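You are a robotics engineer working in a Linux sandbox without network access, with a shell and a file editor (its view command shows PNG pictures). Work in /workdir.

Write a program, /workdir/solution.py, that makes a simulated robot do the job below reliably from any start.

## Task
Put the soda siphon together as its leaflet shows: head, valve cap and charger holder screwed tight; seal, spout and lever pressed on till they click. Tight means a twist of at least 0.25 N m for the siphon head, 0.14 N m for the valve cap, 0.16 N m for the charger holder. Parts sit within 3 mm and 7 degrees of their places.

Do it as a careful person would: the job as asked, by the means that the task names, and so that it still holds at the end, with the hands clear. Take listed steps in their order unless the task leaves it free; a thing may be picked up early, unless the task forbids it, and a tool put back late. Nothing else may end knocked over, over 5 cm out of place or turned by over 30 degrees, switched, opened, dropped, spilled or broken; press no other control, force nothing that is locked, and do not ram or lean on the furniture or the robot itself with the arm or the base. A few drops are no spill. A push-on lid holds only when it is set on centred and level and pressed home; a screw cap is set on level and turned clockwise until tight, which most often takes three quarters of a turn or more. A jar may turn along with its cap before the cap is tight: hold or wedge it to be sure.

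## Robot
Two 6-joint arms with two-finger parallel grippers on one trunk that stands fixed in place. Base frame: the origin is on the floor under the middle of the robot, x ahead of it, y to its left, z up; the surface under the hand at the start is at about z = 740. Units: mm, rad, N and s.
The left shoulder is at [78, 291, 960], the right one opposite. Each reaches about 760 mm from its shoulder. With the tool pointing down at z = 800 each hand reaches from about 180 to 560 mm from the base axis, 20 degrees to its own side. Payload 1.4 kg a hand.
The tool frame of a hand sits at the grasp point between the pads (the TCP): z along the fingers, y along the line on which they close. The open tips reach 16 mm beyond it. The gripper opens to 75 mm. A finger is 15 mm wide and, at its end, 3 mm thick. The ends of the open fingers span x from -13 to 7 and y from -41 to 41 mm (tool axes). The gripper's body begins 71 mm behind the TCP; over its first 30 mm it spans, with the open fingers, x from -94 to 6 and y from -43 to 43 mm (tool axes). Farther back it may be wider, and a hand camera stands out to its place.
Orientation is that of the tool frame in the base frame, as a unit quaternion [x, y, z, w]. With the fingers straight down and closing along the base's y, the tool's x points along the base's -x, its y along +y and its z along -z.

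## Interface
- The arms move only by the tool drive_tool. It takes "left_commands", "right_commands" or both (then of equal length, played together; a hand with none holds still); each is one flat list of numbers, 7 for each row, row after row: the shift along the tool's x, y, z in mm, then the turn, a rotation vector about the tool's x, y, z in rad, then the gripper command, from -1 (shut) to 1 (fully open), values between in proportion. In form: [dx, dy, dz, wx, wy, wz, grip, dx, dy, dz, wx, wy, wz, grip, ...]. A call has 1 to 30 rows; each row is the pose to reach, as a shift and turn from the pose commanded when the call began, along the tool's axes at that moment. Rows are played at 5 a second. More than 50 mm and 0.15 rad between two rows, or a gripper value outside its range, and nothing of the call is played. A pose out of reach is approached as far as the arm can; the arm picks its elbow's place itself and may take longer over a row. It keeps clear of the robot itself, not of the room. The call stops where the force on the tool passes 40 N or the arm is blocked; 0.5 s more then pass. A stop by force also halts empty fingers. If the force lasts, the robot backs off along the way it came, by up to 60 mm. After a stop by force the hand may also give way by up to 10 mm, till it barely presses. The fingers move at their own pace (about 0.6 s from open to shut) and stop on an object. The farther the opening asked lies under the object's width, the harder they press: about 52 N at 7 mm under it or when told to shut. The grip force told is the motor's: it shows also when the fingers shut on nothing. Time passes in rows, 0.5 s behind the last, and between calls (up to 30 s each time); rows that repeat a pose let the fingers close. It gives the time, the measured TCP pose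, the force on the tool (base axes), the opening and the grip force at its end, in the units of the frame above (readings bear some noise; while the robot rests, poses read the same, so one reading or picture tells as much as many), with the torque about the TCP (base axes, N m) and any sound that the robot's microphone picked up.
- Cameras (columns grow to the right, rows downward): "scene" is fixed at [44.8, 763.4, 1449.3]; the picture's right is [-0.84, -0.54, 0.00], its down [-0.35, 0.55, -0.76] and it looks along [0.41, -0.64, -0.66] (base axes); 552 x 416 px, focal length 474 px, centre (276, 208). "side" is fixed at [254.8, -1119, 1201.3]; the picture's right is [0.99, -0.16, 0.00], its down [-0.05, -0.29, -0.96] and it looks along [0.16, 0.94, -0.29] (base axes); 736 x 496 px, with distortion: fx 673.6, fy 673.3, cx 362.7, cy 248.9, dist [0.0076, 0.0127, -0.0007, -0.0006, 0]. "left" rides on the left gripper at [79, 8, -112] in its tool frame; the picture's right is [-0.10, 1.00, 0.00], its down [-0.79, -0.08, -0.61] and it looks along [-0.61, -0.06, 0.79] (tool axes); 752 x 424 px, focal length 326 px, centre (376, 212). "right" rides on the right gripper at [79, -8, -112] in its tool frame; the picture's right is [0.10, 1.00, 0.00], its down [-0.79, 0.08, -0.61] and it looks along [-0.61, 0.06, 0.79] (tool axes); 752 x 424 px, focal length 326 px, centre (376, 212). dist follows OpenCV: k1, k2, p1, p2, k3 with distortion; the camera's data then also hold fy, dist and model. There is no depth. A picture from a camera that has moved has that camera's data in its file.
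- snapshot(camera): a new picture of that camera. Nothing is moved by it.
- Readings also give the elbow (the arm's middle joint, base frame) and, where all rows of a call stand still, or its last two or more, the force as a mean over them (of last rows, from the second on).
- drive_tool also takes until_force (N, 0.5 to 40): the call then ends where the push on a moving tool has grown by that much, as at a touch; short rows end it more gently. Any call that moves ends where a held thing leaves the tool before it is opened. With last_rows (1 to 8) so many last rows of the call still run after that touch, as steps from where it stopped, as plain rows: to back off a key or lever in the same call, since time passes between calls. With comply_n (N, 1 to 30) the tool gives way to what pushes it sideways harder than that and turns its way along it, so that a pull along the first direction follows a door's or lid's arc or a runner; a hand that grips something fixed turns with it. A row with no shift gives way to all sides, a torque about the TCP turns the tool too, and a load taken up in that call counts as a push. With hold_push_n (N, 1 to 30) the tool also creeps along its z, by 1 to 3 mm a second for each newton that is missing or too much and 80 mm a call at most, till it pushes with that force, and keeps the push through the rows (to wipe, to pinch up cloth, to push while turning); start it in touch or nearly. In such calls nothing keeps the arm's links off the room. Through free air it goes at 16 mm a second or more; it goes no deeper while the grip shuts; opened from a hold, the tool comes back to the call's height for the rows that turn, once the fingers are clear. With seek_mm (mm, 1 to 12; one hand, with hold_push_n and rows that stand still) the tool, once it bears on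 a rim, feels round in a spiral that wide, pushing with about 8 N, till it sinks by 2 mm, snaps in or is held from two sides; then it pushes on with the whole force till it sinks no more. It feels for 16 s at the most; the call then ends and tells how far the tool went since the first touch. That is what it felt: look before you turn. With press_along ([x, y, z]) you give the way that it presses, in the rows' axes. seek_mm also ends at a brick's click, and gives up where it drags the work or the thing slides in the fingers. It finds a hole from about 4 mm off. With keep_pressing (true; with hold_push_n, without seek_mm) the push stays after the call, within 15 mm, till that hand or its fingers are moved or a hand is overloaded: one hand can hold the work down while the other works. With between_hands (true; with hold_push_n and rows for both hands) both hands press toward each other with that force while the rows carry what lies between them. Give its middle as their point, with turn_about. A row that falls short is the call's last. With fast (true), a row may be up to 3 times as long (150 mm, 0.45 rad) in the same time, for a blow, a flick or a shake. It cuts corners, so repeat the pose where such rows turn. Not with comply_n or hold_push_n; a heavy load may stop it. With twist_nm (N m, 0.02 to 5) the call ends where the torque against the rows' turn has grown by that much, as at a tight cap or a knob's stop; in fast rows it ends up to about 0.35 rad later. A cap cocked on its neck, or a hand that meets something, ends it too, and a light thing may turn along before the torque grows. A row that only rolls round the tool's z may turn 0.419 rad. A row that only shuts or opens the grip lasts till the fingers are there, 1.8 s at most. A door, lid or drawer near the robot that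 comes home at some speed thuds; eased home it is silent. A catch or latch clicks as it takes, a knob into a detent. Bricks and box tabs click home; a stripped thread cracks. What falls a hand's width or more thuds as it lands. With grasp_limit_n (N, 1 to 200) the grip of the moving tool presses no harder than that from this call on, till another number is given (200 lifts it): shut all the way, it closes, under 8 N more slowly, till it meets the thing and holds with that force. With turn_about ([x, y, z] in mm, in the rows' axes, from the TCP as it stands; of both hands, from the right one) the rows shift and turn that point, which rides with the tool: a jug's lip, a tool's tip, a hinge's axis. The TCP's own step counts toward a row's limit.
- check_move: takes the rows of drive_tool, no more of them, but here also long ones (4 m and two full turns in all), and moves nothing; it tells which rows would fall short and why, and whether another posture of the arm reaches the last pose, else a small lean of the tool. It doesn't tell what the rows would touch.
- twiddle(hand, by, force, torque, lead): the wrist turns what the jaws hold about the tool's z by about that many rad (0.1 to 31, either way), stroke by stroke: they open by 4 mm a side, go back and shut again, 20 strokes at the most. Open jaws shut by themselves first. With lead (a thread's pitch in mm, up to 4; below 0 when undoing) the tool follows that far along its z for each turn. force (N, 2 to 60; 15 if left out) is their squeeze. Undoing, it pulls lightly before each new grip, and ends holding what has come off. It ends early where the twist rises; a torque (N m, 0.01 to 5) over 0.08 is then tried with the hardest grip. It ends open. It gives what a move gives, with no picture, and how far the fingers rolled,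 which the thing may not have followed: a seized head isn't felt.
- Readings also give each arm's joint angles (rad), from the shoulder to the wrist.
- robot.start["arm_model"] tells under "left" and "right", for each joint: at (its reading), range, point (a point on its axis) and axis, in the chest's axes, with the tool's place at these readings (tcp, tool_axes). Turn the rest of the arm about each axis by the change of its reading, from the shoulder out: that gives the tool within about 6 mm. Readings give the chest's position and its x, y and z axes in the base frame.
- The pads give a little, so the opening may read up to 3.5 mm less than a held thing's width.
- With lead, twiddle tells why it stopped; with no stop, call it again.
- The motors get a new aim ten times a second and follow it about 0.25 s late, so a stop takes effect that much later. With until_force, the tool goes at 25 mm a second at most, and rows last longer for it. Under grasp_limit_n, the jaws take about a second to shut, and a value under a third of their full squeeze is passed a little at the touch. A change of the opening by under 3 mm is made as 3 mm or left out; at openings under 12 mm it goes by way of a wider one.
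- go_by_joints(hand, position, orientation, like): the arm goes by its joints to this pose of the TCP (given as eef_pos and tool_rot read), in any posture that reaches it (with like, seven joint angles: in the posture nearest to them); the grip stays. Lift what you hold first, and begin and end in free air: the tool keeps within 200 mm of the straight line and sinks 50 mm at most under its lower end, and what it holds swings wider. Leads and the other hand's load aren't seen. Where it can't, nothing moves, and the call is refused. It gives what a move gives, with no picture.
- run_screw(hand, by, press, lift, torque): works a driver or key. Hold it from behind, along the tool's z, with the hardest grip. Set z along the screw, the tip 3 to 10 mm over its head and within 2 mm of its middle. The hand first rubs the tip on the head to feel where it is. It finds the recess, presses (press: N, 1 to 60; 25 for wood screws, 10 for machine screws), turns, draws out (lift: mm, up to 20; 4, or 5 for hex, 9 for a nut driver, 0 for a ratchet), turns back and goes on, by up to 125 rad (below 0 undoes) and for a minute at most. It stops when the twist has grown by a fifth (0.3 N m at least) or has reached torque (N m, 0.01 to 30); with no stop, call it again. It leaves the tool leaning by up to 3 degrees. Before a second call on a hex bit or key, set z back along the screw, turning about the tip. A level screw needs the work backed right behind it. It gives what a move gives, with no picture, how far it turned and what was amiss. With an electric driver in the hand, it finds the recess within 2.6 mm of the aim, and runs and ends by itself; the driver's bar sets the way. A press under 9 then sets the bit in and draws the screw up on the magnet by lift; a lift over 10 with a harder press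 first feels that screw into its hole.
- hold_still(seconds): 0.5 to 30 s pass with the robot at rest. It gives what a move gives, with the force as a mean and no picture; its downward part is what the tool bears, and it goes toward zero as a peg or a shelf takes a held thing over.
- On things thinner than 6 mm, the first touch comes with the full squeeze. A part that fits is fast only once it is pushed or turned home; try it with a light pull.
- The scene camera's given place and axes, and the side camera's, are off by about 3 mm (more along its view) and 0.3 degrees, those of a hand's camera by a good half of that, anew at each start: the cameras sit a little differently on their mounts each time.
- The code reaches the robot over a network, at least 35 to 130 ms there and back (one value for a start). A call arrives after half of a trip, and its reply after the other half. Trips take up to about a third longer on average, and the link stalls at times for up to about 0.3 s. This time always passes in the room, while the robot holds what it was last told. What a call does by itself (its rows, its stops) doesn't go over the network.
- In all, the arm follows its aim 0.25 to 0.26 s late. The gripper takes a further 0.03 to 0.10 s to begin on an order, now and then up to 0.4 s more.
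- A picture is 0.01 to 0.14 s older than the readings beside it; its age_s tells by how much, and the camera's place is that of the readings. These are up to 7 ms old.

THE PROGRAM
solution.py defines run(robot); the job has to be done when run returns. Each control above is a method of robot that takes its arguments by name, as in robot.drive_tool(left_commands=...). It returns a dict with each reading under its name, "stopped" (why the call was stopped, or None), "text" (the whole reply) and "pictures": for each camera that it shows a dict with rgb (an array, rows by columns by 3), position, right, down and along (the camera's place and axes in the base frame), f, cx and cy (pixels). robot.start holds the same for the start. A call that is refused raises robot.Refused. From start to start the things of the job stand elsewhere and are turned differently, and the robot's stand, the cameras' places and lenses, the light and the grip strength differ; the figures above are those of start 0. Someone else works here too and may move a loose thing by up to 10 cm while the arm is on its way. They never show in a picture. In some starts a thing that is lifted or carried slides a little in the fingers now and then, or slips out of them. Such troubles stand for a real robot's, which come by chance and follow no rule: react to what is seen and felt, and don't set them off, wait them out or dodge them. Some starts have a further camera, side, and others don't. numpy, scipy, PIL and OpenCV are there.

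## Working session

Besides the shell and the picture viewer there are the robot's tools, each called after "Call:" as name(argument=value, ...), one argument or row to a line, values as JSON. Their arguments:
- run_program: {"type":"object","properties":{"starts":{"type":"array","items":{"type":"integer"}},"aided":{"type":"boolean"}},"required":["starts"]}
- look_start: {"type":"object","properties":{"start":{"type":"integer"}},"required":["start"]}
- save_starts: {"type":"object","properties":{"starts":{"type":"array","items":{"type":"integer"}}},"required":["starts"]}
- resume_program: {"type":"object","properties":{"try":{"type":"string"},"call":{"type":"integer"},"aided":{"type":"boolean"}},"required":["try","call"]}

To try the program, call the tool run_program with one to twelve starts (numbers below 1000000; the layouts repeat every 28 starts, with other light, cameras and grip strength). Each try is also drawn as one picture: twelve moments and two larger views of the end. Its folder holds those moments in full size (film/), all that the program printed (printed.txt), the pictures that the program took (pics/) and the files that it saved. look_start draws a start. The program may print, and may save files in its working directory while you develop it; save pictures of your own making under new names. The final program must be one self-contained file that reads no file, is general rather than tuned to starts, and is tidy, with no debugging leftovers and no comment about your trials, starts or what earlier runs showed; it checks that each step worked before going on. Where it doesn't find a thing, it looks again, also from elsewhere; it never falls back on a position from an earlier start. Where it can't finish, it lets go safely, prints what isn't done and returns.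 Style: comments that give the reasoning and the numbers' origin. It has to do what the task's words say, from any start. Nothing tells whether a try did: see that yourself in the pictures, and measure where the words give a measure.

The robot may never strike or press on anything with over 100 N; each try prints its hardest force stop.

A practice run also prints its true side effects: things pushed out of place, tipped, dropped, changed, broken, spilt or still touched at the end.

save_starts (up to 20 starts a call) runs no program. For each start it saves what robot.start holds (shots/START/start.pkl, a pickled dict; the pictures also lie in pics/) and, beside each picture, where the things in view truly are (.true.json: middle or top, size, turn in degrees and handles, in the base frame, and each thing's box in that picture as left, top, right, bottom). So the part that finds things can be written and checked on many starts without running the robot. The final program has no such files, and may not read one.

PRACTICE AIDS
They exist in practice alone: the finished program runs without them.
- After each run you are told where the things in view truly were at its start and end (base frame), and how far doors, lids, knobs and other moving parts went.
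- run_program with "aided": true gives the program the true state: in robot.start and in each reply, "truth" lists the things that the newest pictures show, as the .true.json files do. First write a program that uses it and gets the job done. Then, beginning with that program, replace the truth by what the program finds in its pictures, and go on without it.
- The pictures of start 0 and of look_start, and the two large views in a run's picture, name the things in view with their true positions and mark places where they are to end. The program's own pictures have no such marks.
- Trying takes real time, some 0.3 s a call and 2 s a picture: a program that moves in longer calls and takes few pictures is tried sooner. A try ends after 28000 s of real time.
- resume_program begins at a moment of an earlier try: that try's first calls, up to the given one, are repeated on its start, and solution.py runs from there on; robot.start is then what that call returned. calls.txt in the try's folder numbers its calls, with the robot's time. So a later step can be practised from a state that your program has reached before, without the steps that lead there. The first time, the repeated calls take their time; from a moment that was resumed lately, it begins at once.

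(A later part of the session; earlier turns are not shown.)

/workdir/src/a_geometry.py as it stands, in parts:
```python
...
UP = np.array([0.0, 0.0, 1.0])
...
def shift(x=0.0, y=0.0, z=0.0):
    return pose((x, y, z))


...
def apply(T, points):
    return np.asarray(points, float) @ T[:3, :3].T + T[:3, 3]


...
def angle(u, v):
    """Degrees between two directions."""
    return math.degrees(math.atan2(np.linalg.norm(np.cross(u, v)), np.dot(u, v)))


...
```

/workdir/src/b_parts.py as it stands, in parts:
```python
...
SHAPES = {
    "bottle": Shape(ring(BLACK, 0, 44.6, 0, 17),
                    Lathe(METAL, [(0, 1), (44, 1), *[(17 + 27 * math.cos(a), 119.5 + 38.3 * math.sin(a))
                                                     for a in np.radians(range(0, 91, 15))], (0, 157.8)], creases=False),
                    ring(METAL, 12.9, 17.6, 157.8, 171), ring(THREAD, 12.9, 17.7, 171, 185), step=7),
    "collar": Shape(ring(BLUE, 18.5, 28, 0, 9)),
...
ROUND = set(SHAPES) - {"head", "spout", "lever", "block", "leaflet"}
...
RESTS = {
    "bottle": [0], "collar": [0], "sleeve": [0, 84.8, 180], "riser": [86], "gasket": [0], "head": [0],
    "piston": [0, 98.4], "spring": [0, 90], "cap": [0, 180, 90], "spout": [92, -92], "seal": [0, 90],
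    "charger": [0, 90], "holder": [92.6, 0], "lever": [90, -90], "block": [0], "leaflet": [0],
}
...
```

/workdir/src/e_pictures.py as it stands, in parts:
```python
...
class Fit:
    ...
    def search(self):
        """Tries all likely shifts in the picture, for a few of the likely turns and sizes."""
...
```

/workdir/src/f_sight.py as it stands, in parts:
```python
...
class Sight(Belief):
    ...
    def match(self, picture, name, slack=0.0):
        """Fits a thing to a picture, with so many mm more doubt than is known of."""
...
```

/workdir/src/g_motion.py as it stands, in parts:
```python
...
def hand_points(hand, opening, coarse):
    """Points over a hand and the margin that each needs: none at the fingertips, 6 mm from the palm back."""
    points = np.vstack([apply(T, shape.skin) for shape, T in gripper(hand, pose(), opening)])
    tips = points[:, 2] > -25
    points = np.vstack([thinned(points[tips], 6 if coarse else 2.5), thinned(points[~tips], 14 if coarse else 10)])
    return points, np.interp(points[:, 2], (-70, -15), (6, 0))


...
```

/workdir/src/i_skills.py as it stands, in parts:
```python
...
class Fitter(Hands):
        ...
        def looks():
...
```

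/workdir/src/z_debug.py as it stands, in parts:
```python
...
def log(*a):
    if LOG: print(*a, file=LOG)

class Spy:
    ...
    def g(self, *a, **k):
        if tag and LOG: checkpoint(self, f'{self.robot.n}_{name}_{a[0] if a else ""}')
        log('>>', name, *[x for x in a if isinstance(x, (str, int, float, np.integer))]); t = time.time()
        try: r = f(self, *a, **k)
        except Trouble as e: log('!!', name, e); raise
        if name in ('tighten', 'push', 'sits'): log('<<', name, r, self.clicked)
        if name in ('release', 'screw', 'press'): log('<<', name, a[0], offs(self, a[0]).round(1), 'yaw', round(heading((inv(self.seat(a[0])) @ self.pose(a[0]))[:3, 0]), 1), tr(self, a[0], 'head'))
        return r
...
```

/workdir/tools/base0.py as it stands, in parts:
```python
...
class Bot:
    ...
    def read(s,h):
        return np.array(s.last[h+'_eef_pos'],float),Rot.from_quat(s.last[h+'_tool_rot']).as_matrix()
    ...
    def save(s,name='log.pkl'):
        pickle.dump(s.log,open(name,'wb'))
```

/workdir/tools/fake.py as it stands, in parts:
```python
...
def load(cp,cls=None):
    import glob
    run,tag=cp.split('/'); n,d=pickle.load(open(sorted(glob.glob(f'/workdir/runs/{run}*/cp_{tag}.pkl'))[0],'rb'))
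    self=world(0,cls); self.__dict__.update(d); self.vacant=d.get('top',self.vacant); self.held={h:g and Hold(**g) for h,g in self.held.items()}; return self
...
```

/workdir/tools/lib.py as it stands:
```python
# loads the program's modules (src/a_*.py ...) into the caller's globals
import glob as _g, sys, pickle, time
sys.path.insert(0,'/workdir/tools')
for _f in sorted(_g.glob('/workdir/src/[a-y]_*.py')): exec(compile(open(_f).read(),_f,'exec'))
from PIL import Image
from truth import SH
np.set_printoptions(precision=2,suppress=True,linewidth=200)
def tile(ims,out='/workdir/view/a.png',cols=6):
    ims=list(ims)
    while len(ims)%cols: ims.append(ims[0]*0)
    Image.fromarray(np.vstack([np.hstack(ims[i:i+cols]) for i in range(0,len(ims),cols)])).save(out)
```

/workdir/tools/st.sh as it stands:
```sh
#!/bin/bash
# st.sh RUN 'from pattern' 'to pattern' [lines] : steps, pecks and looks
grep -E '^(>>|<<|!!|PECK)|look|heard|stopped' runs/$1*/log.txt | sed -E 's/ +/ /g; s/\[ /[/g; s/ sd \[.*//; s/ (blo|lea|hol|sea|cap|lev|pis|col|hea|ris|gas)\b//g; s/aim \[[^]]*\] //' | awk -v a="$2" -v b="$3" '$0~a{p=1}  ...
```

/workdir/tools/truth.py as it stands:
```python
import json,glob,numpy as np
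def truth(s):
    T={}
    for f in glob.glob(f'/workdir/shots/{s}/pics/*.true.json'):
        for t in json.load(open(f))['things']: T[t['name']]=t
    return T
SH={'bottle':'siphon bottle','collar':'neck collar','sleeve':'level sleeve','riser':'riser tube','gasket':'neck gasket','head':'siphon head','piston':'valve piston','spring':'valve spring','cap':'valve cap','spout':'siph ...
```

```bash
cd /workdir && cat src/e_pictures.py; cat src/b_parts.py | sed -n 1,92p | cut -c1-200
```

```text
# ---------------------------------------------------------------------------
# Pictures: colours, and fitting a shape's edges to them
# ---------------------------------------------------------------------------

# Ranges of hue (degrees), saturation and brightness, with the table taken as white of brightness 1.
# They hold some 90 % of each colour's pixels in ten lightings. Metal and white have no colour to go by.
COLOURS = {
    BLUE: ((208, 232), (0.38, 1), (0.2, 9)), RED: ((-10, 12), (0.45, 1), (0.35, 9)),
    ORANGE: ((14, 34), (0.48, 1), (0.38, 9)), BRASS: ((30, 70), (0.35, 1), (0.15, 1.25)),
    YELLOW: ((38, 62), (0.38, 1), (0.45, 9)), WOOD: ((26, 46), (0.28, 0.7), (0.4, 9)),
    GREEN: ((120, 178), (0.22, 1), (0.12, 9)), BLACK: ((-60, 300), (0, 0.35), (0, 0.58)),
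    SLATE: ((180, 240), (0.07, 0.4), (0.3, 1.15)),
}


def sample(image, uv):
    uv = uv.astype(np.float32)
    return cv2.remap(image, uv[..., 0], uv[..., 1], cv2.INTER_LINEAR, borderMode=cv2.BORDER_REPLICATE)


class Picture:
    def __init__(self, data, T):
        self.rgb, self.T = data["rgb"], T
        self.focus, self.centre = data["f"], np.array([data["cx"], data["cy"]]) - 0.5
        self.size = np.array(self.rgb.shape[1::-1])
        self.smooth = cv2.GaussianBlur(self.rgb.astype(np.float32), (0, 0), 0.6)
        # Edge strength (saturating) times the cosine and sine of twice the edge's direction: summed along
        # an outline it is high for the right edges and averages out in clutter. Hue counts more than brightness.
        grey = self.smooth.mean(axis=2, keepdims=True)
        mixed = grey + 2 * (self.smooth - grey)
        du, dv = cv2.Sobel(mixed, cv2.CV_32F, 1, 0) / 8, cv2.Sobel(mixed, cv2.CV_32F, 0, 1) / 8
        uu, vv, uv = (du * du).mean(axis=2), (dv * dv).mean(axis=2), (du * dv).mean(axis=2)
        weak = (0.025 * (cv2.blur(grey, (7, 7)) + 30)) ** 2
        self.directions = cv2.GaussianBlur(np.dstack([uu - vv, 2 * uv]) / (uu + vv + weak)[..., None], (0, 0), 0.8)
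        self.steep = uu + vv > weak
        self.colours, self.white, self.pale, self.bare = {}, None, None, None

    def balance(self, white):
        """Sorts the pixels by colour, given that of the table."""
        self.white = np.float32(white)
        hsv = cv2.cvtColor(self.smooth / self.white, cv2.COLOR_RGB2HSV)
        hsv[..., 0] = (hsv[..., 0] + 60) % 360 - 60
        # In a shadow wider than any part, brightness counts against that of the shaded table.
        hsv[..., 2] /= np.clip(cv2.morphologyEx(hsv[..., 2], cv2.MORPH_CLOSE, np.ones((91, 91))), 0.15, 1)
        for colour, ranges in COLOURS.items():
            self.colours[colour] = cv2.inRange(hsv, *np.array(ranges, float).T.copy()) // 255
        self.pale = (hsv[..., 1] < 0.22) & (hsv[..., 2] > 0.4)
        self.bare = self.pale & ~self.steep

    @property
    def eye(self):
        return self.T[:3, 3]

    def project(self, points):
        seen = (points - self.eye) @ self.T[:3, :3]
        return self.centre + self.focus * seen[..., :2] / np.maximum(seen[..., 2:], 1)

    def rays(self, uv):
        return unit(np.c_[(uv - self.centre) / self.focus, np.ones(len(uv))]) @ self.T[:3, :3].T

    def inside(self, uv, margin=3):
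        return ((uv > margin) & (uv < self.size - 1 - margin)).all(axis=-1)

    def on_plane(self, uv, height):
        """Where pixels meet a level plane; far away if they look above it."""
        rays = self.rays(uv)
        return self.eye + rays * (height - self.eye[2]) / np.minimum(rays[:, 2:], -1e-3)

    def motion(self, T, points):
        """How the pixels of a body's points move with a twist in its frame: points x 2 x 6."""
        to_eye = inv(self.T) @ T
        seen = apply(to_eye, points)
        along = (np.eye(3)[:2] - (seen[:, :2] / seen[:, 2:])[..., None] * UP) @ to_eye[:3, :3]
        along *= self.focus / seen[:, 2:, None]
        return np.concatenate([along, np.cross(points[:, None], along)], axis=2)

    def find_edges(self, uv, normals, reach):
        """For each point the way along its normal to the likeliest edge within reach, and a weight."""
        steps = np.arange(-reach - 1, reach + 1.01, 0.5)
        line = uv[:, None] + steps[:, None] * normals[:, None]
        profile = sum(sample(self.smooth, line + k * normals[:, None, ::-1] * (-1, 1)) for k in (-1, 0, 1)) / 3
        change = profile[:, 2:] - profile[:, :-2]
        strength = np.sqrt(change.mean(axis=2) ** 2 + 4 * change.var(axis=2)) / (profile.mean(axis=(1, 2))[:, None] + 30)
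        before, at, after, steps = strength[:, :-2], strength[:, 1:-1], strength[:, 2:], steps[2:-2]
        score = np.sqrt(at) * np.exp(-(steps / reach) ** 2) * ((at > before) & (at >= after))
        best = np.arange(len(uv)), score.argmax(axis=1)
        way = steps[best[1]] + 0.25 * (before - after)[best] / np.minimum((before - 2 * at + after)[best], -1e-6)
        weight = np.clip((at[best] - 0.012) / 0.04, 0, 1) * (score[best] > 0)
        return np.where(weight > 0, way, 0), weight


class Outline:
    """The edges of a body that a picture should show, with the body's colour to either side of each."""

    def __init__(self, picture, shape, T, others):
        pixel = max(np.linalg.norm(apply(T, shape.middle) - picture.eye), 60) / picture.focus
        points, tangents = shape.edges(T, picture.eye, 2.5 * pixel)
        world = apply(T, points)
        uv = picture.project(world)
        ahead = picture.project(world + 0.1 * tangents @ T[:3, :3].T) - uv
        normals = unit(ahead[:, ::-1] * (-1, 1) + 1e-12)
        keep = picture.inside(uv) & (np.linalg.norm(ahead, axis=1) > 0.02 / pixel)
        points, uv, normals, far = points[keep], uv[keep], normals[keep], np.linalg.norm(world[keep] - picture.eye, axis=1)
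        rays = picture.rays(np.vstack([uv, uv - 1.5 * normals, uv + 1.5 * normals, uv - 4 * normals, uv + 4 * normals]))
        depth, colour = (a.reshape(3, -1) for a in shape.cast(T, picture.eye, rays[:3 * len(uv)]))
        behind, _ = cast(others, picture.eye, rays)
        behind = behind.reshape(5, -1)
        own = depth[0] > far - 0.3
        # Where two solids meet flush there is no edge, and the gripper's creases aren't modelled.
        with np.errstate(invalid="ignore"):
            flush = (colour[1] == colour[2]) & ((np.abs(depth[1] + depth[2] - 2 * far) < 0.4 * pixel) | (colour[1] == ROBOT))
        own &= ~flush & (colour[1:].max(axis=0) > 0)
        keep = own & (behind.min(axis=0) > far - 1.5)
        if (colour == WHITE).any():  # white on a burnt-out table has no edge to show
            keep &= sum(sample(picture.smooth, (uv + k * normals)[None])[0].max(axis=1) < 247 for k in (-2, 2)) > 0
        self.shown = keep.sum() / max(own.sum(), 1) * len(uv) / max(len(world), 1)
        self.points, self.uv, self.normals = points[keep], uv[keep], normals[keep]
        self.sides = (colour[1:] * (depth[1:] < behind[1:3])).T[keep]
        self.outward = (self.sides[:, 0] > 0) * 1.0 - (self.sides[:, 1] > 0)
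        self.weight = np.where(self.sides[:, 0] == self.sides[:, 1], 0.5, 1.0)

    def __len__(self):
        return len(self.points)


def agreement(picture, outline, uv, reach):
    """Edge and colour agreement (each up to 1) of an outline at these pixels, for all shifts within reach."""
    def summed(image, at, weights):
        at = np.round(at).astype(int)
        low, span = at.min(axis=0), 2 * reach + 1
        patch = cv2.warpAffine(image, np.c_[np.eye(2), reach - low], tuple((np.ptp(at, axis=0) + span).tolist()),
                               flags=cv2.INTER_NEAREST).astype(np.float32)
        u, v = (at - low).T
        windows = np.lib.stride_tricks.sliding_window_view(patch, (span, span), axis=(0, 1))[v, u]
        return np.tensordot(weights.astype(np.float32), windows, weights.ndim)

    (nu, nv), share = outline.normals.T, outline.weight / outline.weight.sum()
    edges = summed(picture.directions, uv, np.c_[nu * nu - nv * nv, 2 * nu * nv] * share[:, None])
    colours = np.zeros_like(edges)
    beside = uv[:, None] + outline.normals[:, None] * np.array([-1.5, 1.5])[:, None]
    for colour in set(outline.sides.ravel()) & set(picture.colours):
        within = outline.sides == colour
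        without = ~within & within[:, ::-1]
        weights = (within - without * within.sum() / max(without.sum(), 1)) / np.count_nonzero(outline.sides)
        colours += summed(picture.colours[colour], (beside + without[..., None] * (beside - uv[:, None]))[within | without],
                          weights[within | without])
    return edges, colours


class Fit:
    """The pose near T at which a shape best matches a picture, given the spread of its twist against the camera."""

    def __init__(self, picture, shape, T, spread, others):
        self.picture, self.shape, self.start, self.others = picture, shape, T, others
        values, vectors = np.linalg.eigh(spread)
        self.root = vectors * np.sqrt(np.maximum(values, 1e-12))
        self.T, self.off, self.edges, self.colour = T, np.zeros(6), 0.0, 0.0
        self.tinted = all(solid.colour in COLOURS for solid in shape.solids)
        self.outline = Outline(picture, shape, T, others)
        if len(self.outline) >= 8:
            self.search()
            self.refine()

    def at(self, off):
        """The pose for an offset told in sigmas."""
        return moved(self.start, self.root @ off)

    def search(self):
        """Tries all likely shifts in the picture, for a few of the likely turns and sizes."""
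        motion = self.picture.motion(self.start, self.outline.points) @ self.root
        slide = motion.mean(axis=0)
        _, sizes, ways = np.linalg.svd(slide)
        reach = int(min(3 * sizes[0] + 1, 70))
        _, bends, modes = np.linalg.svd((motion @ ways[2:].T).reshape(-1, 4) / math.sqrt(len(motion)), full_matrices=False)
        counts = np.minimum((bends[:2] * 1.2).astype(int), (6, 2))
        to_off = slide.T @ np.linalg.inv(slide @ slide.T + 0.1 * np.eye(2))
        offs = np.dstack(np.mgrid[-reach:reach + 1, -reach:reach + 1][::-1]) @ to_off.T
        best = -np.inf
        for steps in np.ndindex(*(2 * counts + 1)):
            bend = (steps - counts) / (counts + 0.5) * 2.7 @ modes[:2] @ ways[2:]
            uv = self.picture.project(apply(self.at(bend), self.outline.points))
            score = sum(agreement(self.picture, self.outline, uv, reach)) - 0.012 * ((offs + bend) ** 2).sum(axis=2)
            if score.max() > best:
                best, self.off = score.max(), bend + offs[np.unravel_index(score.argmax(), score.shape)]

    def refine(self):
        """Robust least squares on the edges nearby. Leaves the measurement as information and pull."""
        picture, nuisance = self.picture, np.zeros(4)
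        for step, reach in enumerate((3.5, 3, 2.5, 2, 1.5, 1.5)):
            self.T = self.at(self.off)
            if step in (0, 3):
                self.outline = outline = Outline(picture, self.shape, self.T, self.others)
                if len(outline) < 8:
                    return
            # Blur and light widen an outline by some 0.25 px and shift it by some 0.1 px, all its points alike.
            # The shape's size is known only to 0.6 mm, so it tells little about the distance.
            grown = ((outline.uv - outline.uv.mean(axis=0)) * outline.normals).sum(axis=1) / self.shape.radius
            extra = np.c_[0.25 * outline.outward, 0.1 * outline.normals, 0.6 * grown]
            uv = picture.project(apply(self.T, outline.points)) + outline.normals * (extra @ nuisance)[:, None]
            way, found = picture.find_edges(uv, outline.normals, reach)
            # Neighbouring points err alike, so an outline counts as 40 points of 0.3 px at the most.
            weight = outline.weight * found / (1 + (2.5 * way / reach) ** 2) ** 2 * min(1, 40 / len(uv)) / 0.3 ** 2
            J = np.c_[(picture.motion(self.T, outline.points) * outline.normals[..., None]).sum(axis=1), extra]
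            A = J.T @ (J * weight[:, None])
            b = J.T @ (weight * way) + A @ np.r_[self.root @ self.off, nuisance]
            out = A[:6, 6:] @ np.linalg.inv(A[6:, 6:] + np.eye(4))
            self.information, self.pull = A[:6, :6] - out @ A[6:, :6], b[:6] - out @ b[6:]
            self.off = np.linalg.solve(self.root.T @ self.information @ self.root + np.eye(6), self.root.T @ self.pull)
            nuisance = np.linalg.solve(A[6:, 6:] + np.eye(4), b[6:] - A[6:, :6] @ self.root @ self.off)
        self.T = self.at(self.off)
        self.edges = np.average(found * (np.abs(way) < 0.9), weights=outline.weight)
        self.colour = float(agreement(picture, outline, uv, 0)[1][0, 0])

    def apart(self):
        """The share of bare table just outside the outline."""
        outline = self.outline
        around = (outline.uv + 4 * outline.normals * outline.outward[:, None])[outline.outward != 0]
        around = around[np.isinf(self.shape.cast(self.T, self.picture.eye, self.picture.rays(around))[0])]
        u, v = np.clip(around, 0, self.picture.size - 1).astype(int).T
        return self.picture.bare[v, u].sum() / max(len(u), 1)


# ---------------------------------------------------------------------------
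# The parts. Each is drawn upright as it is fitted, its origin at the middle of its lower end.
# Sizes (mm) were measured by fitting these outlines to close pictures from several sides.
# ---------------------------------------------------------------------------

NOTHING, BLUE, RED, ORANGE, YELLOW, BRASS, GREEN, BLACK, WHITE, SLATE, METAL, THREAD, WOOD, PAPER, ROBOT = range(15)


def tube(colour, radius, a, b):
    """A round rod from a to b."""
    length = math.dist(a, b)
    return Lathe(colour, [(0, 0), (radius, 0), (radius, length), (0, length)], a, np.subtract(b, a), creases=False)


def head_arm(degrees, length, half_width, rounding):
    """One of the three flat arms of the head, with rounded corners at its end."""
    plan = [(10, half_width)] + [(length - rounding * (1 - math.cos(a)), half_width - rounding * (1 - math.sin(a)))
                                 for a in np.radians([0, 30, 60, 90])]
    corners = [(x, side * y, z) for x, y in plan for side in (-1, 1) for z in (29.2, 39.95)]
    return Block(GREEN, apply(turn("z", degrees), corners))


def head_pin(at):
    return Lathe(BRASS, [(0, 40), (3.8, 40), (3.8, 49.6), (2.9, 51.4), (0, 51.4)], at)


INLET, SPOUT_PIN, LEVER_PIN = (51.4, 0, 0), (-37.7, 0, 0), (0, 32.6, 0)
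SPOUT_PATH = [(x, 0, z) for x, z in ((0, 19.2), (0, 24.9), (2.3, 29.3), (7.5, 31.4), (25.8, 31.4), (31.4, 28.5), (46, 5.4))]

SHAPES = {
    "bottle": Shape(ring(BLACK, 0, 44.6, 0, 17),
                    Lathe(METAL, [(0, 1), (44, 1), *[(17 + 27 * math.cos(a), 119.5 + 38.3 * math.sin(a))
                                                     for a in np.radians(range(0, 91, 15))], (0, 157.8)], creases=False),
                    ring(METAL, 12.9, 17.6, 157.8, 171), ring(THREAD, 12.9, 17.7, 171, 185), step=7),
    "collar": Shape(ring(BLUE, 18.5, 28, 0, 9)),
    "sleeve": Shape(Lathe(WHITE, [(8.7, 0), (12.3, 0), (12.3, 56), (17.4, 56), (17.4, 59.1), (8.7, 59.1), (8.7, 0)])),
    "riser": Shape(Lathe(YELLOW, [(0, 0), (4, 0), (4, 157.5), (8.4, 172.3), (15.8, 172.3), (15.8, 175.4), (4.9, 175.4),
                                  (4.7, 178.3), (3.3, 180), (0, 180)])),
    "gasket": Shape(ring(RED, 5.7, 17, 0, 5.9)),
    "head": Shape(Lathe(GREEN, [(0, 26), (18.5, 26), (18.5, 0), (23.2, 0), (23.2, 40), (0, 40)]),
                  ring(BRASS, 6.7, 11.2, 40, 62), ring(BRASS, 9.9, 13.3, 40, 49.2, INLET),
                  head_pin(SPOUT_PIN), head_pin(LEVER_PIN),
                  head_arm(0, 64.1, 14.1, 7), head_arm(180, 48.3, 11.3, 5), head_arm(90, 42.1, 8.5, 6), step=4),
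    "piston": Shape(Lathe(BRASS, [(0, 0), (6.3, 0), (6.3, 6.7), (2.4, 6.7), (2.4, 33), (1.8, 35.6), (0, 35.6)]), step=3),
    "spring": Shape(ring(METAL, 4.4, 5.6, 0, 12.8), step=3),
    "cap": Shape(Lathe(BLACK, [(12, 0), (16, 0), (16, 15), (3.3, 15), (3.3, 12.5), (12, 12.5), (12, 0)]), step=4),
    "spout": Shape(Lathe(METAL, [(0, 14), (4, 14), (4, 0), (7.7, 0), (7.7, 19.2), (0, 19.2)]),
                   *[tube(METAL, 4.9, a, b) for a, b in zip(SPOUT_PATH, SPOUT_PATH[1:])], step=4),
    "seal": Shape(ring(ORANGE, 4.3, 9.5, 0, 9.7), step=3),
    "charger": Shape(Lathe(SLATE, [(0, 0), (4.2, 0), (4.2, 9.8), (8.9, 18), (8.9, 55.6), (7.4, 61), (4.4, 64),
                                   (0, 64)]), step=4),
    "holder": Shape(Lathe(GREEN, [(0, 69), (11.2, 68.9), (11.2, 12), (14.2, 11.9), (14.2, 0), (17.3, 0), (17.3, 12.3),
                                  (14.8, 12.4), (14.8, 68), (10, 73), (0, 73)])),
    "lever": Shape(Lathe(BLACK, [(0, 14), (4, 14), (4, 0), (7.9, 0), (7.9, 44), (0, 44)]),
                   Block(BLACK, [(x, side * w, z) for x, w in ((0, 7), (73, 10.3), (77, 6.2))
                                 for side in (-1, 1) for z in (37.4, 43.8)]), step=4),
    # Not parts, but in the way: the draining block, and the A3 leaflet that leans back by 27 degrees.
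    "block": Shape(box(WOOD, (-90, 90), (-28, 28), (0, 38)), step=8),
    "leaflet": Shape(Block(PAPER, [(x + d, y, z) for x, z in ((0, 0), (134, 265)) for d in (0, 2) for y in (-210, 210)]),
                     step=14),
}

ROUND = set(SHAPES) - {"head", "spout", "lever", "block", "leaflet"}

# How each may rest on the table, as its turn about its x axis; the usual way first. The odd angles
# are those of a part lying on its wide end and its narrow one.
RESTS = {
    "bottle": [0], "collar": [0], "sleeve": [0, 84.8, 180], "riser": [86], "gasket": [0], "head": [0],
    "piston": [0, 98.4], "spring": [0, 90], "cap": [0, 180, 90], "spout": [92, -92], "seal": [0, 90],
    "charger": [0, 90], "holder": [92.6, 0], "lever": [90, -90], "block": [0], "leaflet": [0],
}

# The rests in which a part may be set down on its way: it stays put, and can be taken up again.
SETTLED = {name: RESTS[name] if name in ("spout", "lever") else RESTS[name][:1] for name in RESTS} | {
    "sleeve": [0, 84.8], "charger": [90], "holder": [92.6, 0], "cap": [0, 90], "piston": [0, 98.4]}


def lowest(name, T):
    return apply(T, SHAPES[name].skin)[:, 2].min()


def highest(name, T):
    return apply(T, SHAPES[name].skin)[:, 2].max()


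def resting(name, tilt, x, y, degrees):
    """The pose of a thing on the table with its middle over (x, y)."""
    T = turn("z", degrees) @ turn("x", tilt)
    middle = apply(T, SHAPES[name].middle)
    return shift(x - middle[0], y - middle[1], TABLE - lowest(name, T)) @ T
```

```bash
cd /workdir && cat > tools/picks.py <<'E'
import re,sys,glob
from collections import Counter
tot=Counter(); bad=Counter()
for f in sorted(sum([glob.glob(f'/workdir/runs/{r}*/log.txt') for r in sys.argv[1:]],[])):
    L=open(f).read().split('\n')
    for i,l in enumerate(L):
        if l.startswith('>> pick'): i0=i; tot[l.split()[2]]+=1
        if l.startswith('!! pick'):
            name=L[i0].split()[2]; seg=L[i0+1:i]; g=[k for k,x in enumerate(seg) if 'grasp_limit' in x]
            n=re.match(r'\s*#(\d+)',seg[-1]).group(1) if seg and re.match(r'\s*#(\d+)',seg[-1]) else '?'
            if g:
                x=seg[g[-1]]; looks=[k for k,y in enumerate(seg) if 'look' in y]
                Fs=[re.search(r'F \[(.*?)\]',y).group(1).split(', ')[2] for y in seg[looks[-1]+1:g[-1]] if 'F [' in y] if looks[-1]<g[-1] else 'after'
                print(f.split('/')[-2],name,'#'+n,'SQUEEZE',x.split()[3],re.search(r'-> \[(.*?)\]',x).group(1),re.search(r' w (.*)',x).group(1)[:24],'Fz',*Fs, 'looks',[seg[k].split()[0] for k in looks]); bad[name]+=1
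            else: print(f.split('/')[-2],name,'#'+n,l[8:],sum('look' in y for y in seg))
print({k:f'{bad[k]}/{v}' for k,v in tot.items()})
E
python tools/picks.py 047 048 049
```

```text
047_start2924 spout #844 the spout isn't where it was 2
047_start2927 spring #651 SQUEEZE l 406.2, 175.4, 982.2 3.8 23.7  Fz -1.2 -1.5 0.1 -0.1 looks ['#643', '#646']
047_start2928 head #353 SQUEEZE l 405.3, 172.6, 804.7 21.3 59.9  Fz 1.1 0.0 1.0 -0.4 -0.1 -1.9 looks ['#342', '#345']
047_start2933 charger #1023 the charger isn't where it was 1
048_start2943 gasket #499 SQUEEZE l 659.2, 454.9, 761.9 0.0 38.3  Fz 1.3 1.9 looks ['#493', '#496']
048_start2944 sleeve #146 the sleeve isn't where it was 1
048_start2945 spring #768 the spring isn't where it was 1
048_start2947 spout #742 the spout isn't where it was 2
048_start2950 gasket #344 SQUEEZE l 473.1, 304.1, 757.0 29.0 11.0  Fz 1.3 0.7 looks ['#338', '#341']
049_start2954 seal #1051 the seal isn't where it was 1
049_start2954 charger #1142 the charger isn't where it was 1
049_start2955 spring #848 the spring isn't where it was 1
049_start2956 sleeve #119 the sleeve isn't where it was 1
049_start2963 spring #831 SQUEEZE r 551.8, -238.7, 771.6 0.3 0.0  Fz 2.1 1.2 0.5 1.4 0.1 -2.3 -0.3 looks ['#820', '#823']
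049_start2963 charger #1214 the left arm can't reach where it should 2
049_start2965 spout #743 the spout isn't where it was 1
049_start2965 spout #755 the spout isn't where it was 2
049_start2965 spout #771 the left arm can't reach where it should 1
049_start2965 spout #785 the spout isn't where it was 1
049_start2965 spout #837 the spout isn't where it was 1
049_start2971 gasket #236 the gasket isn't where it was 1
049_start2971 spring #475 SQUEEZE r 326.6, 61.0, 760.0 0.0 28.4  Fz 1.3 looks ['#470', '#473']
049_start2971 seal #841 SQUEEZE l 309.5, 179.9, 755.7 0.9 2.1 ['heard: thud'] Fz 3.9 6.8 7.5 9.7 9.7 11.1 10.5 looks ['#831', '#833']
049_start2971 charger #977 the charger isn't where it was 1
{'bottle': '0/30', 'collar': '0/34', 'sleeve': '0/31', 'riser': '0/41', 'gasket': '2/31', 'head': '1/30', 'piston': '0/28', 'spring': '3/33', 'cap': '0/26', 'spout': '0/46', 'seal': '1/34', 'charger': '0/28', 'holder': '0/26', 'lever': '0/26'}
```

```bash
cd /workdir && python - <<'E'
import sys,glob,os
from PIL import Image, ImageDraw
items=[('049_start2965',743),('049_start2965',755),('049_start2965',785),('049_start2965',837),('049_start2955',848),('049_start2963',823),('049_start2971',236),('049_start2954',1142)]
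W=Image.new('RGB',(1504,424*4))
for k,(r,n) in enumerate(items):
    im=Image.open(f'runs/{r}/o{n:04d}.jpg').resize((752,424)); ImageDraw.Draw(im).text((5,5),f'{r} {n}',fill=(255,255,0)); W.paste(im,(k%2*752,k//2*424))
os.remove('view/a.png'); W.save('view/a.png')
E
bash tools/st.sh 049_start2965 'mount spout' 'carry spout' 90 100 | grep -v -E 'back_off|recover|inspect|orient|!! mount|>> mount' | tr '\n' ';' | cut -c1-3000
```

```text
>> pick spout; #743 look r seen | MISSED SPOUT;!! pick the spout isn't where it was;>> seek spout; #746 look r seen ; #749 look r seen ;>> pick spout; #752 look r seen SPOUT ; #755 look r seen | MISSED SPOUT;!! pick the spout isn't where it was;>> seek spout; #761 look r seen ; #764 look r seen ;>> pick spout; #770 look l seen SPOUT ;!! pick the left arm can't reach where it should;>> seek bottle; #778 look l seen ; #781 look l seen ; #778 look l seen HEAD BOTTLE ; #781 look l seen HEAD BOTTLE ;>> pick spout; #785 look r seen | MISSED SPOUT;!! pick the spout isn't where it was;>> seek spout; #788 look r seen ; #790 look r seen ;>> survey; #793 look l seen ; #795 look l seen ; #797 look l seen ; #799 look l seen ; #802 look l seen ; #806 look l seen ; #810 look r seen ; #812 look r seen ; #814 look r seen ; #816 look r seen ; #819 look r seen ; #823 look r seen ; #826 look r seen ;!! seek the spout is nowhere to be seen;>> seek spout; #830 look r seen ; #833 look r seen ;>> pick spout; #837 look r seen | MISSED SPOUT;!! pick the spout isn't where it was;>> seek bottle; #840 look l seen | MISSED; #842 look l seen ; #840 look l seen HEAD BOTTLE ; #842 look l seen HEAD BOTTLE ;>> seek spout;
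```

View /workdir/view/a.png

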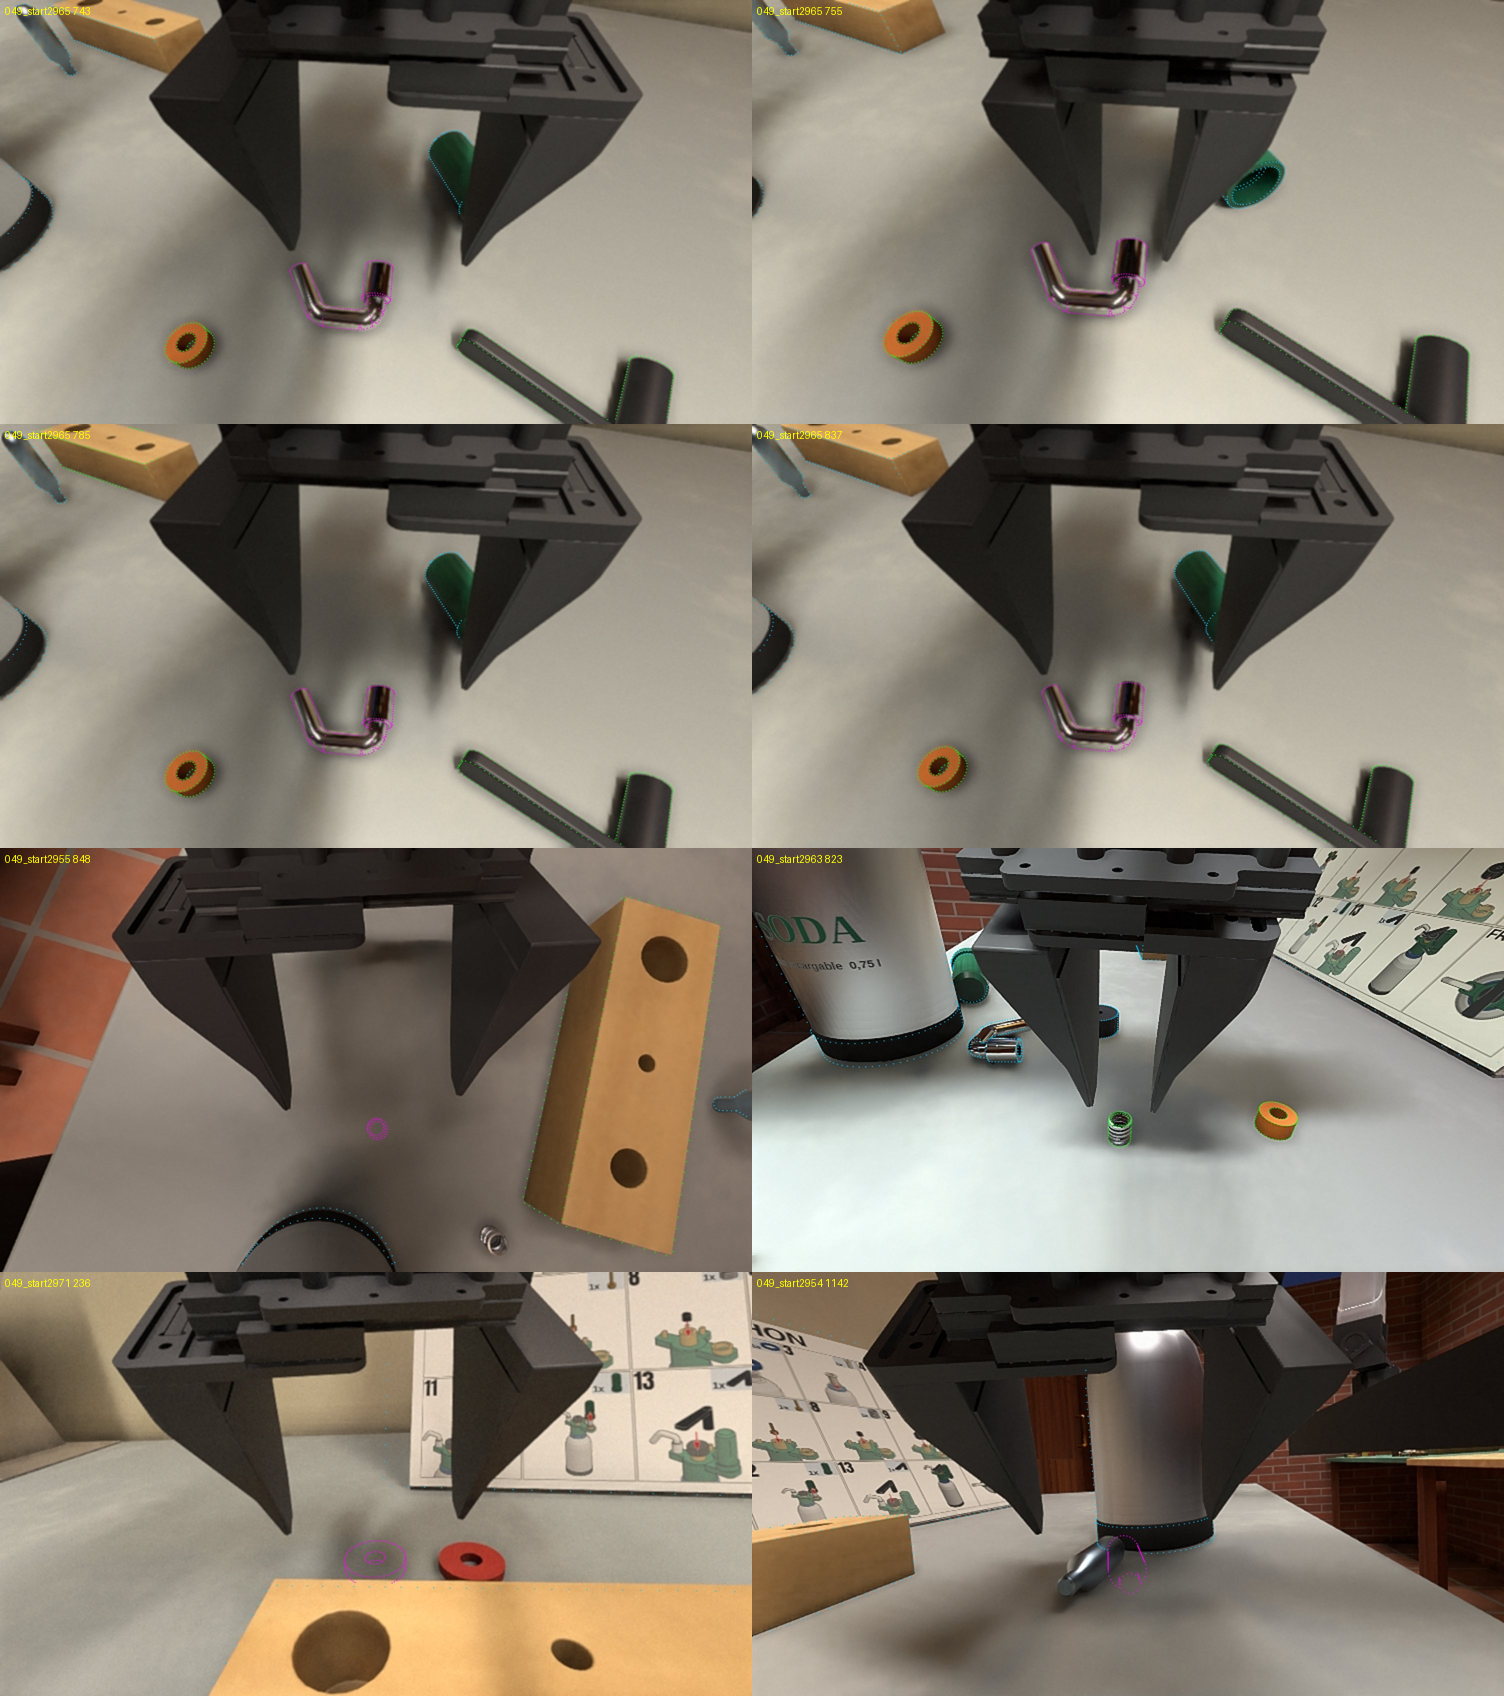

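```bash
cd /workdir && export OPENBLAS_NUM_THREADS=1 && cat tools/fake.py | cut -c1-260 && cat > /tmp/t.py <<'E'
exec(open('/workdir/tools/fake.py').read())
d=pickle.load(open('/workdir/runs/049_start2971/o0473.pkl','rb'))
T,op=d[3]['right']; C=d[2]['charger']
tree=cKDTree(apply(C,SHAPES['charger'].skin))
for k in (0,9,18,20):
    pts,m=hand_points('right',25,False); P=apply(T@shift(z=k),pts); g=tree.query(P)[0]; i=g.argmin(); print(k,g[i],pts[i],m[i],P[i])
print(d[2]['spring'][:3,3],C[:3,3])
E
python /tmp/t.py
```

```text
# a kinematic stand-in for planning tests: perfect arms, things where the truth says
exec(open('/workdir/tools/lib.py').read())
from truth import truth
def world(s,cls=None):
    class F(cls or Job):
        def is_table(self,spot,r): return True
    self=F.__new__(F); Sight.__init__(self); self.grip=dict.fromkeys(SIDE,OPEN); self.floor=TABLE; self.held=dict.fromkeys(SIDE); self.album=[]; self.setbacks=0; self.chance=np.random.default_rng(0); self.clicked=False; self.seated=set(); self.presumed=set(); 
    for h in SIDE: T=aimed(h,*PARKED); self.note(h,T,joints(h,T))
    t=truth(s); self.vacant=PLACES[...,0]>200
    for m in list(SH)+['block','leaflet']:
        tt=t.get(SH.get(m,{'block':'draining block'}.get(m,m)))
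        if not tt: continue
        x,y=tt['centre'][:2]; a=tt['yaw']; tilt=RESTS[m][0]
        if m=='leaflet': self.add(m,None,shift(x,y,TABLE)@turn('z',a+90)@shift(x=-67),np.zeros((6,6))); continue
        if m=='spout': tilt,a=-92,a+177
        if m=='lever': tilt=-90
        if m in('sleeve','charger') and tt['tilt']>45: tilt=RESTS[m][1]
        self.add(m,None,resting(m,tilt,x,y,a),np.zeros((6,6)))
    return self
def load(cp,cls=None):
    import glob
    run,tag=cp.split('/'); n,d=pickle.load(open(sorted(glob.glob(f'/workdir/runs/{run}*/cp_{tag}.pkl'))[0],'rb'))
    self=world(0,cls); self.__dict__.update(d); self.vacant=d.get('top',self.vacant); self.held={h:g and Hold(**g) for h,g in self.held.items()}; return self
def why(w,name):
    rooms,kinds=w.rooms(),families(name)
    here,seat=OnTable(w,rooms,name,w.pose(name),kinds),OnSeat(w,rooms,name,w.seat(name),kinds)
    print(name,len(kinds),'families')
    for r,h in enumerate(SIDE):
        for k,f in enumerate(kinds):
            if np.isfinite(here.rough[r,k]+seat.rough[r,k]): print(h,k,f.hold.frame[:3,3],'lean',round(angle(f.poses[0][:3,2],-UP)),'c',round(f.cost,1),'low',seat.low[seat.starts[k]].round(1),'rough',here.rough[r,k].round(1),seat.rough[r,k].round(1),'best',rou
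def replies(run):
    import glob
    f=open(glob.glob(f'/workdir/runs/{run}*/calls.pkl')[0],'rb'); out={}
    try:
        while True: n,k,kw,r=pickle.load(f); out[n]=r
    except EOFError: return out
def picture(w,run,n):
    "the picture of call n, developed by the belief w"
    import glob
    d=glob.glob(f'/workdir/runs/{run}*')[0]; R=replies(run); w.take(R[max(k for k in R if k<n)]); hand=pickle.load(open(f'{d}/o{n:04d}.pkl','rb'))[0]
    return w.develop(hand,dict(rgb=np.array(Image.open(f'{d}/r{n:04d}.png').convert('RGB')),f=326.2,cx=376,cy=212))
def draw(w,pic,names=None,k=1):
    w.recall(pic); im=cv2.resize(pic.rgb,None,fx=k,fy=k,interpolation=cv2.INTER_CUBIC)
    for m in names or w.things():
        for u in Outline(pic,SHAPES[m],w.pose(m),w.bodies(m)).uv*k+(k-1)/2: cv2.circle(im,(int(u[0]*16),int(u[1]*16)),10,(255,0,255),-1,cv2.LINE_AA,4)
    return im[::-1,::-1]
def verbose(w):
    m0=w.match
    def match(p,name,slack=0.):
        f,H=m0(p,name,slack); print('  match',p.hand,name,slack,'n',len(f.outline),'shown %.2f edges %.2f col %.2f off2 %.1f'%(f.outline.shown,f.edges,f.colour,f.off@f.off),f.good,gap(w.pose(name),f.T)*(1,1,1,57,57,57)); return f,H
    w.match=match
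def staged(s,upto,spot=None):
    "layout s with the bottle moved and all parts before upto fitted"
    w=world(s); r=w.rooms(); k=families('bottle'); here=OnTable(w,r,'bottle',w.pose('bottle'),k)
    for spot in [spot] if spot else itertools.islice(w.free_spots('bottle'),4):
        if transfer(here,OnTable(w,r,'bottle',shift(*spot,TABLE),k)): w.local['bottle']=shift(*spot,TABLE); break
    for m in SEATS:
        if m==upto: break
        w.add(m,SEATS[m].parent,SEATS[m].T,np.zeros((6,6))); w.seated.add(m); w.done.append(m)
    return w
0 17.918080649104958 [-33.33  15.5  -22.29] 0.7957575757575759 [314.62  88.89 803.73]
9 15.339512297446317 [-33.33  15.5  -22.29] 0.7957575757575759 [315.42  90.21 794.86]
18 13.485410312335382 [-39.94  19.02 -43.76] 3.1374545454545455 [314.71  95.78 808.27]
20 12.365560415637905 [-39.94  19.02 -43.76] 3.1374545454545455 [314.88  96.07 806.3 ]
[308.75  46.12 745.4 ] [308.22 113.27 740.  ]
```

```bash
cd /workdir && export OPENBLAS_NUM_THREADS=1 && cat > tools/rests.py <<'E'
exec(open('/workdir/tools/fake.py').read())
import glob
for run in sorted(sum([glob.glob(f'/workdir/runs/{r}*') for r in sys.argv[1:]],[])):
    cps=glob.glob(run+'/cp_*move_bottle*')
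    if not cps: continue
    n,d=pickle.load(open(sorted(cps,key=lambda f:int(f.split('cp_')[1].split('_')[0]))[0],'rb')); t=truth(int(run.split('start')[1])%28); out=[]
    E=np.array([apply(d['local'][m],SHAPES[m].middle)[:2]-t[SH[m]]['centre'][:2] for m in SH if SH[m] in t and m in ROUND]); mid=np.median(E,axis=0)
    for m in SH:
        T=d['local'][m]; tilt=angle(T[:3,2],UP)
        if abs(tilt-abs(RESTS[m][0]))>20: out.append(f'{m} tilt {tilt:.0f} sup {d["support"][m]:.2f}')
    print(run[-13:],n,'offset',mid.round(),'scatter',np.linalg.norm(E-mid,axis=1).max().round(),out)
E
python tools/rests.py 046 047 048 049
```

```text
046_start2895 34 offset [-9. -1.] scatter 2.0 ['sleeve tilt 85 sup 1.69']
046_start2896 35 offset [-4. -4.] scatter 3.0 []
046_start2897 41 offset [-2. -0.] scatter 1.0 []
046_start2898 36 offset [2. 3.] scatter 2.0 ['charger tilt 92 sup 1.18']
046_start2899 35 offset [ 4. -4.] scatter 5.0 []
046_start2900 35 offset [-10.   0.] scatter 2.0 []
046_start2901 35 offset [-6.  2.] scatter 2.0 []
046_start2902 34 offset [-1. -3.] scatter 2.0 ['cap tilt 180 sup 1.07']
046_start2903 40 offset [-3.  0.] scatter 2.0 []
046_start2904 35 offset [-8.  0.] scatter 4.0 []
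047_start2923 34 offset [-6. -2.] scatter 2.0 ['sleeve tilt 85 sup 1.12']
047_start2924 35 offset [-3. -3.] scatter 4.0 []
047_start2925 41 offset [-1. -0.] scatter 2.0 []
047_start2926 35 offset [2. 2.] scatter 1.0 ['charger tilt 91 sup 1.06']
047_start2927 41 offset [ 3. -4.] scatter 5.0 []
047_start2928 35 offset [-8. -0.] scatter 2.0 []
047_start2929 35 offset [-5.  3.] scatter 2.0 []
047_start2932 34 offset [-1.  0.] scatter 2.0 []
047_start2933 35 offset [ 4. -3.] scatter 6.0 []
047_start2934 35 offset [-7.  0.] scatter 2.0 []
048_start2940 41 offset [-1.  1.] scatter 2.0 ['sleeve tilt 87 sup 0.59']
048_start2942 35 offset [-0.  0.] scatter 2.0 []
048_start2943 42 offset [-7.  4.] scatter 4.0 []
048_start2944 35 offset [-4.  1.] scatter 2.0 []
048_start2945 34 offset [-3.  0.] scatter 4.0 []
048_start2946 35 offset [-11.  -0.] scatter 3.0 []
048_start2947 34 offset [-14.   7.] scatter 5.0 []
048_start2948 39 offset [-1.  2.] scatter 2.0 []
048_start2949 35 offset [-6. -3.] scatter 3.0 []
048_start2950 35 offset [-5. -1.] scatter 2.0 []
049_start2941 34 offset [ 0. -3.] scatter 3.0 []
049_start2954 35 offset [1. 2.] scatter 1.0 ['charger tilt 91 sup 1.33']
049_start2955 41 offset [ 4. -4.] scatter 5.0 []
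049_start2956 35 offset [-10.  -1.] scatter 2.0 []
049_start2963 36 offset [-9. -4.] scatter 2.0 []
049_start2964 34 offset [1. 1.] scatter 2.0 []
049_start2965 34 offset [-12.   2.] scatter 2.0 []
049_start2966 34 offset [-8.  4.] scatter 2.0 []
049_start2967 36 offset [-7.  0.] scatter 2.0 []
049_start2971 35 offset [-5.  5.] scatter 4.0 ['spring tilt 90 sup 0.56']
```

```bash
cd /workdir && python - <<'E'
from PIL import Image
import os
a=Image.open('runs/049_start2971/r0473.png').convert('RGB').rotate(180).crop((240,0,540,220)).resize((900,660),Image.BICUBIC).point(lambda v:int(255*(v/255)**0.55))
b=Image.open('runs/049_start2971/r0470.png').convert('RGB').rotate(180).crop((200,30,500,250)).resize((900,660),Image.BICUBIC).point(lambda v:int(255*(v/255)**0.55))
W=Image.new('RGB',(1800,660)); W.paste(b,(0,0)); W.paste(a,(900,0)); os.remove('view/a.png'); W.save('view/a.png')
E
python - <<'E'
import re,glob
from collections import Counter
S=Counter();M=Counter()
for f in glob.glob('/workdir/runs/04[789]*/log.txt'):
    L=open(f).read().split('\n'); on=False
    for l in L:
        if l.startswith('>> pick'): on=True
        elif on and ' look ' in l:
            on=False; a,_,b=l.split('seen',1)[1].partition('| MISSED')
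            for x in a.split('|')[0].split(): S[x]+=x.islower()
            for x in b.split('|')[0].split(): M[x]+=x.islower()
print({k:(M[k],S[k]) for k in S if k.islower()})
E
```

```text
{'col': (0, 17), 'gas': (0, 32), 'blo': (0, 116), 'ris': (0, 21), 'sea': (0, 72), 'cap': (1, 60), 'lev': (0, 80), 'hea': (0, 35), 'hol': (0, 91), 'pis': (0, 35)}
```

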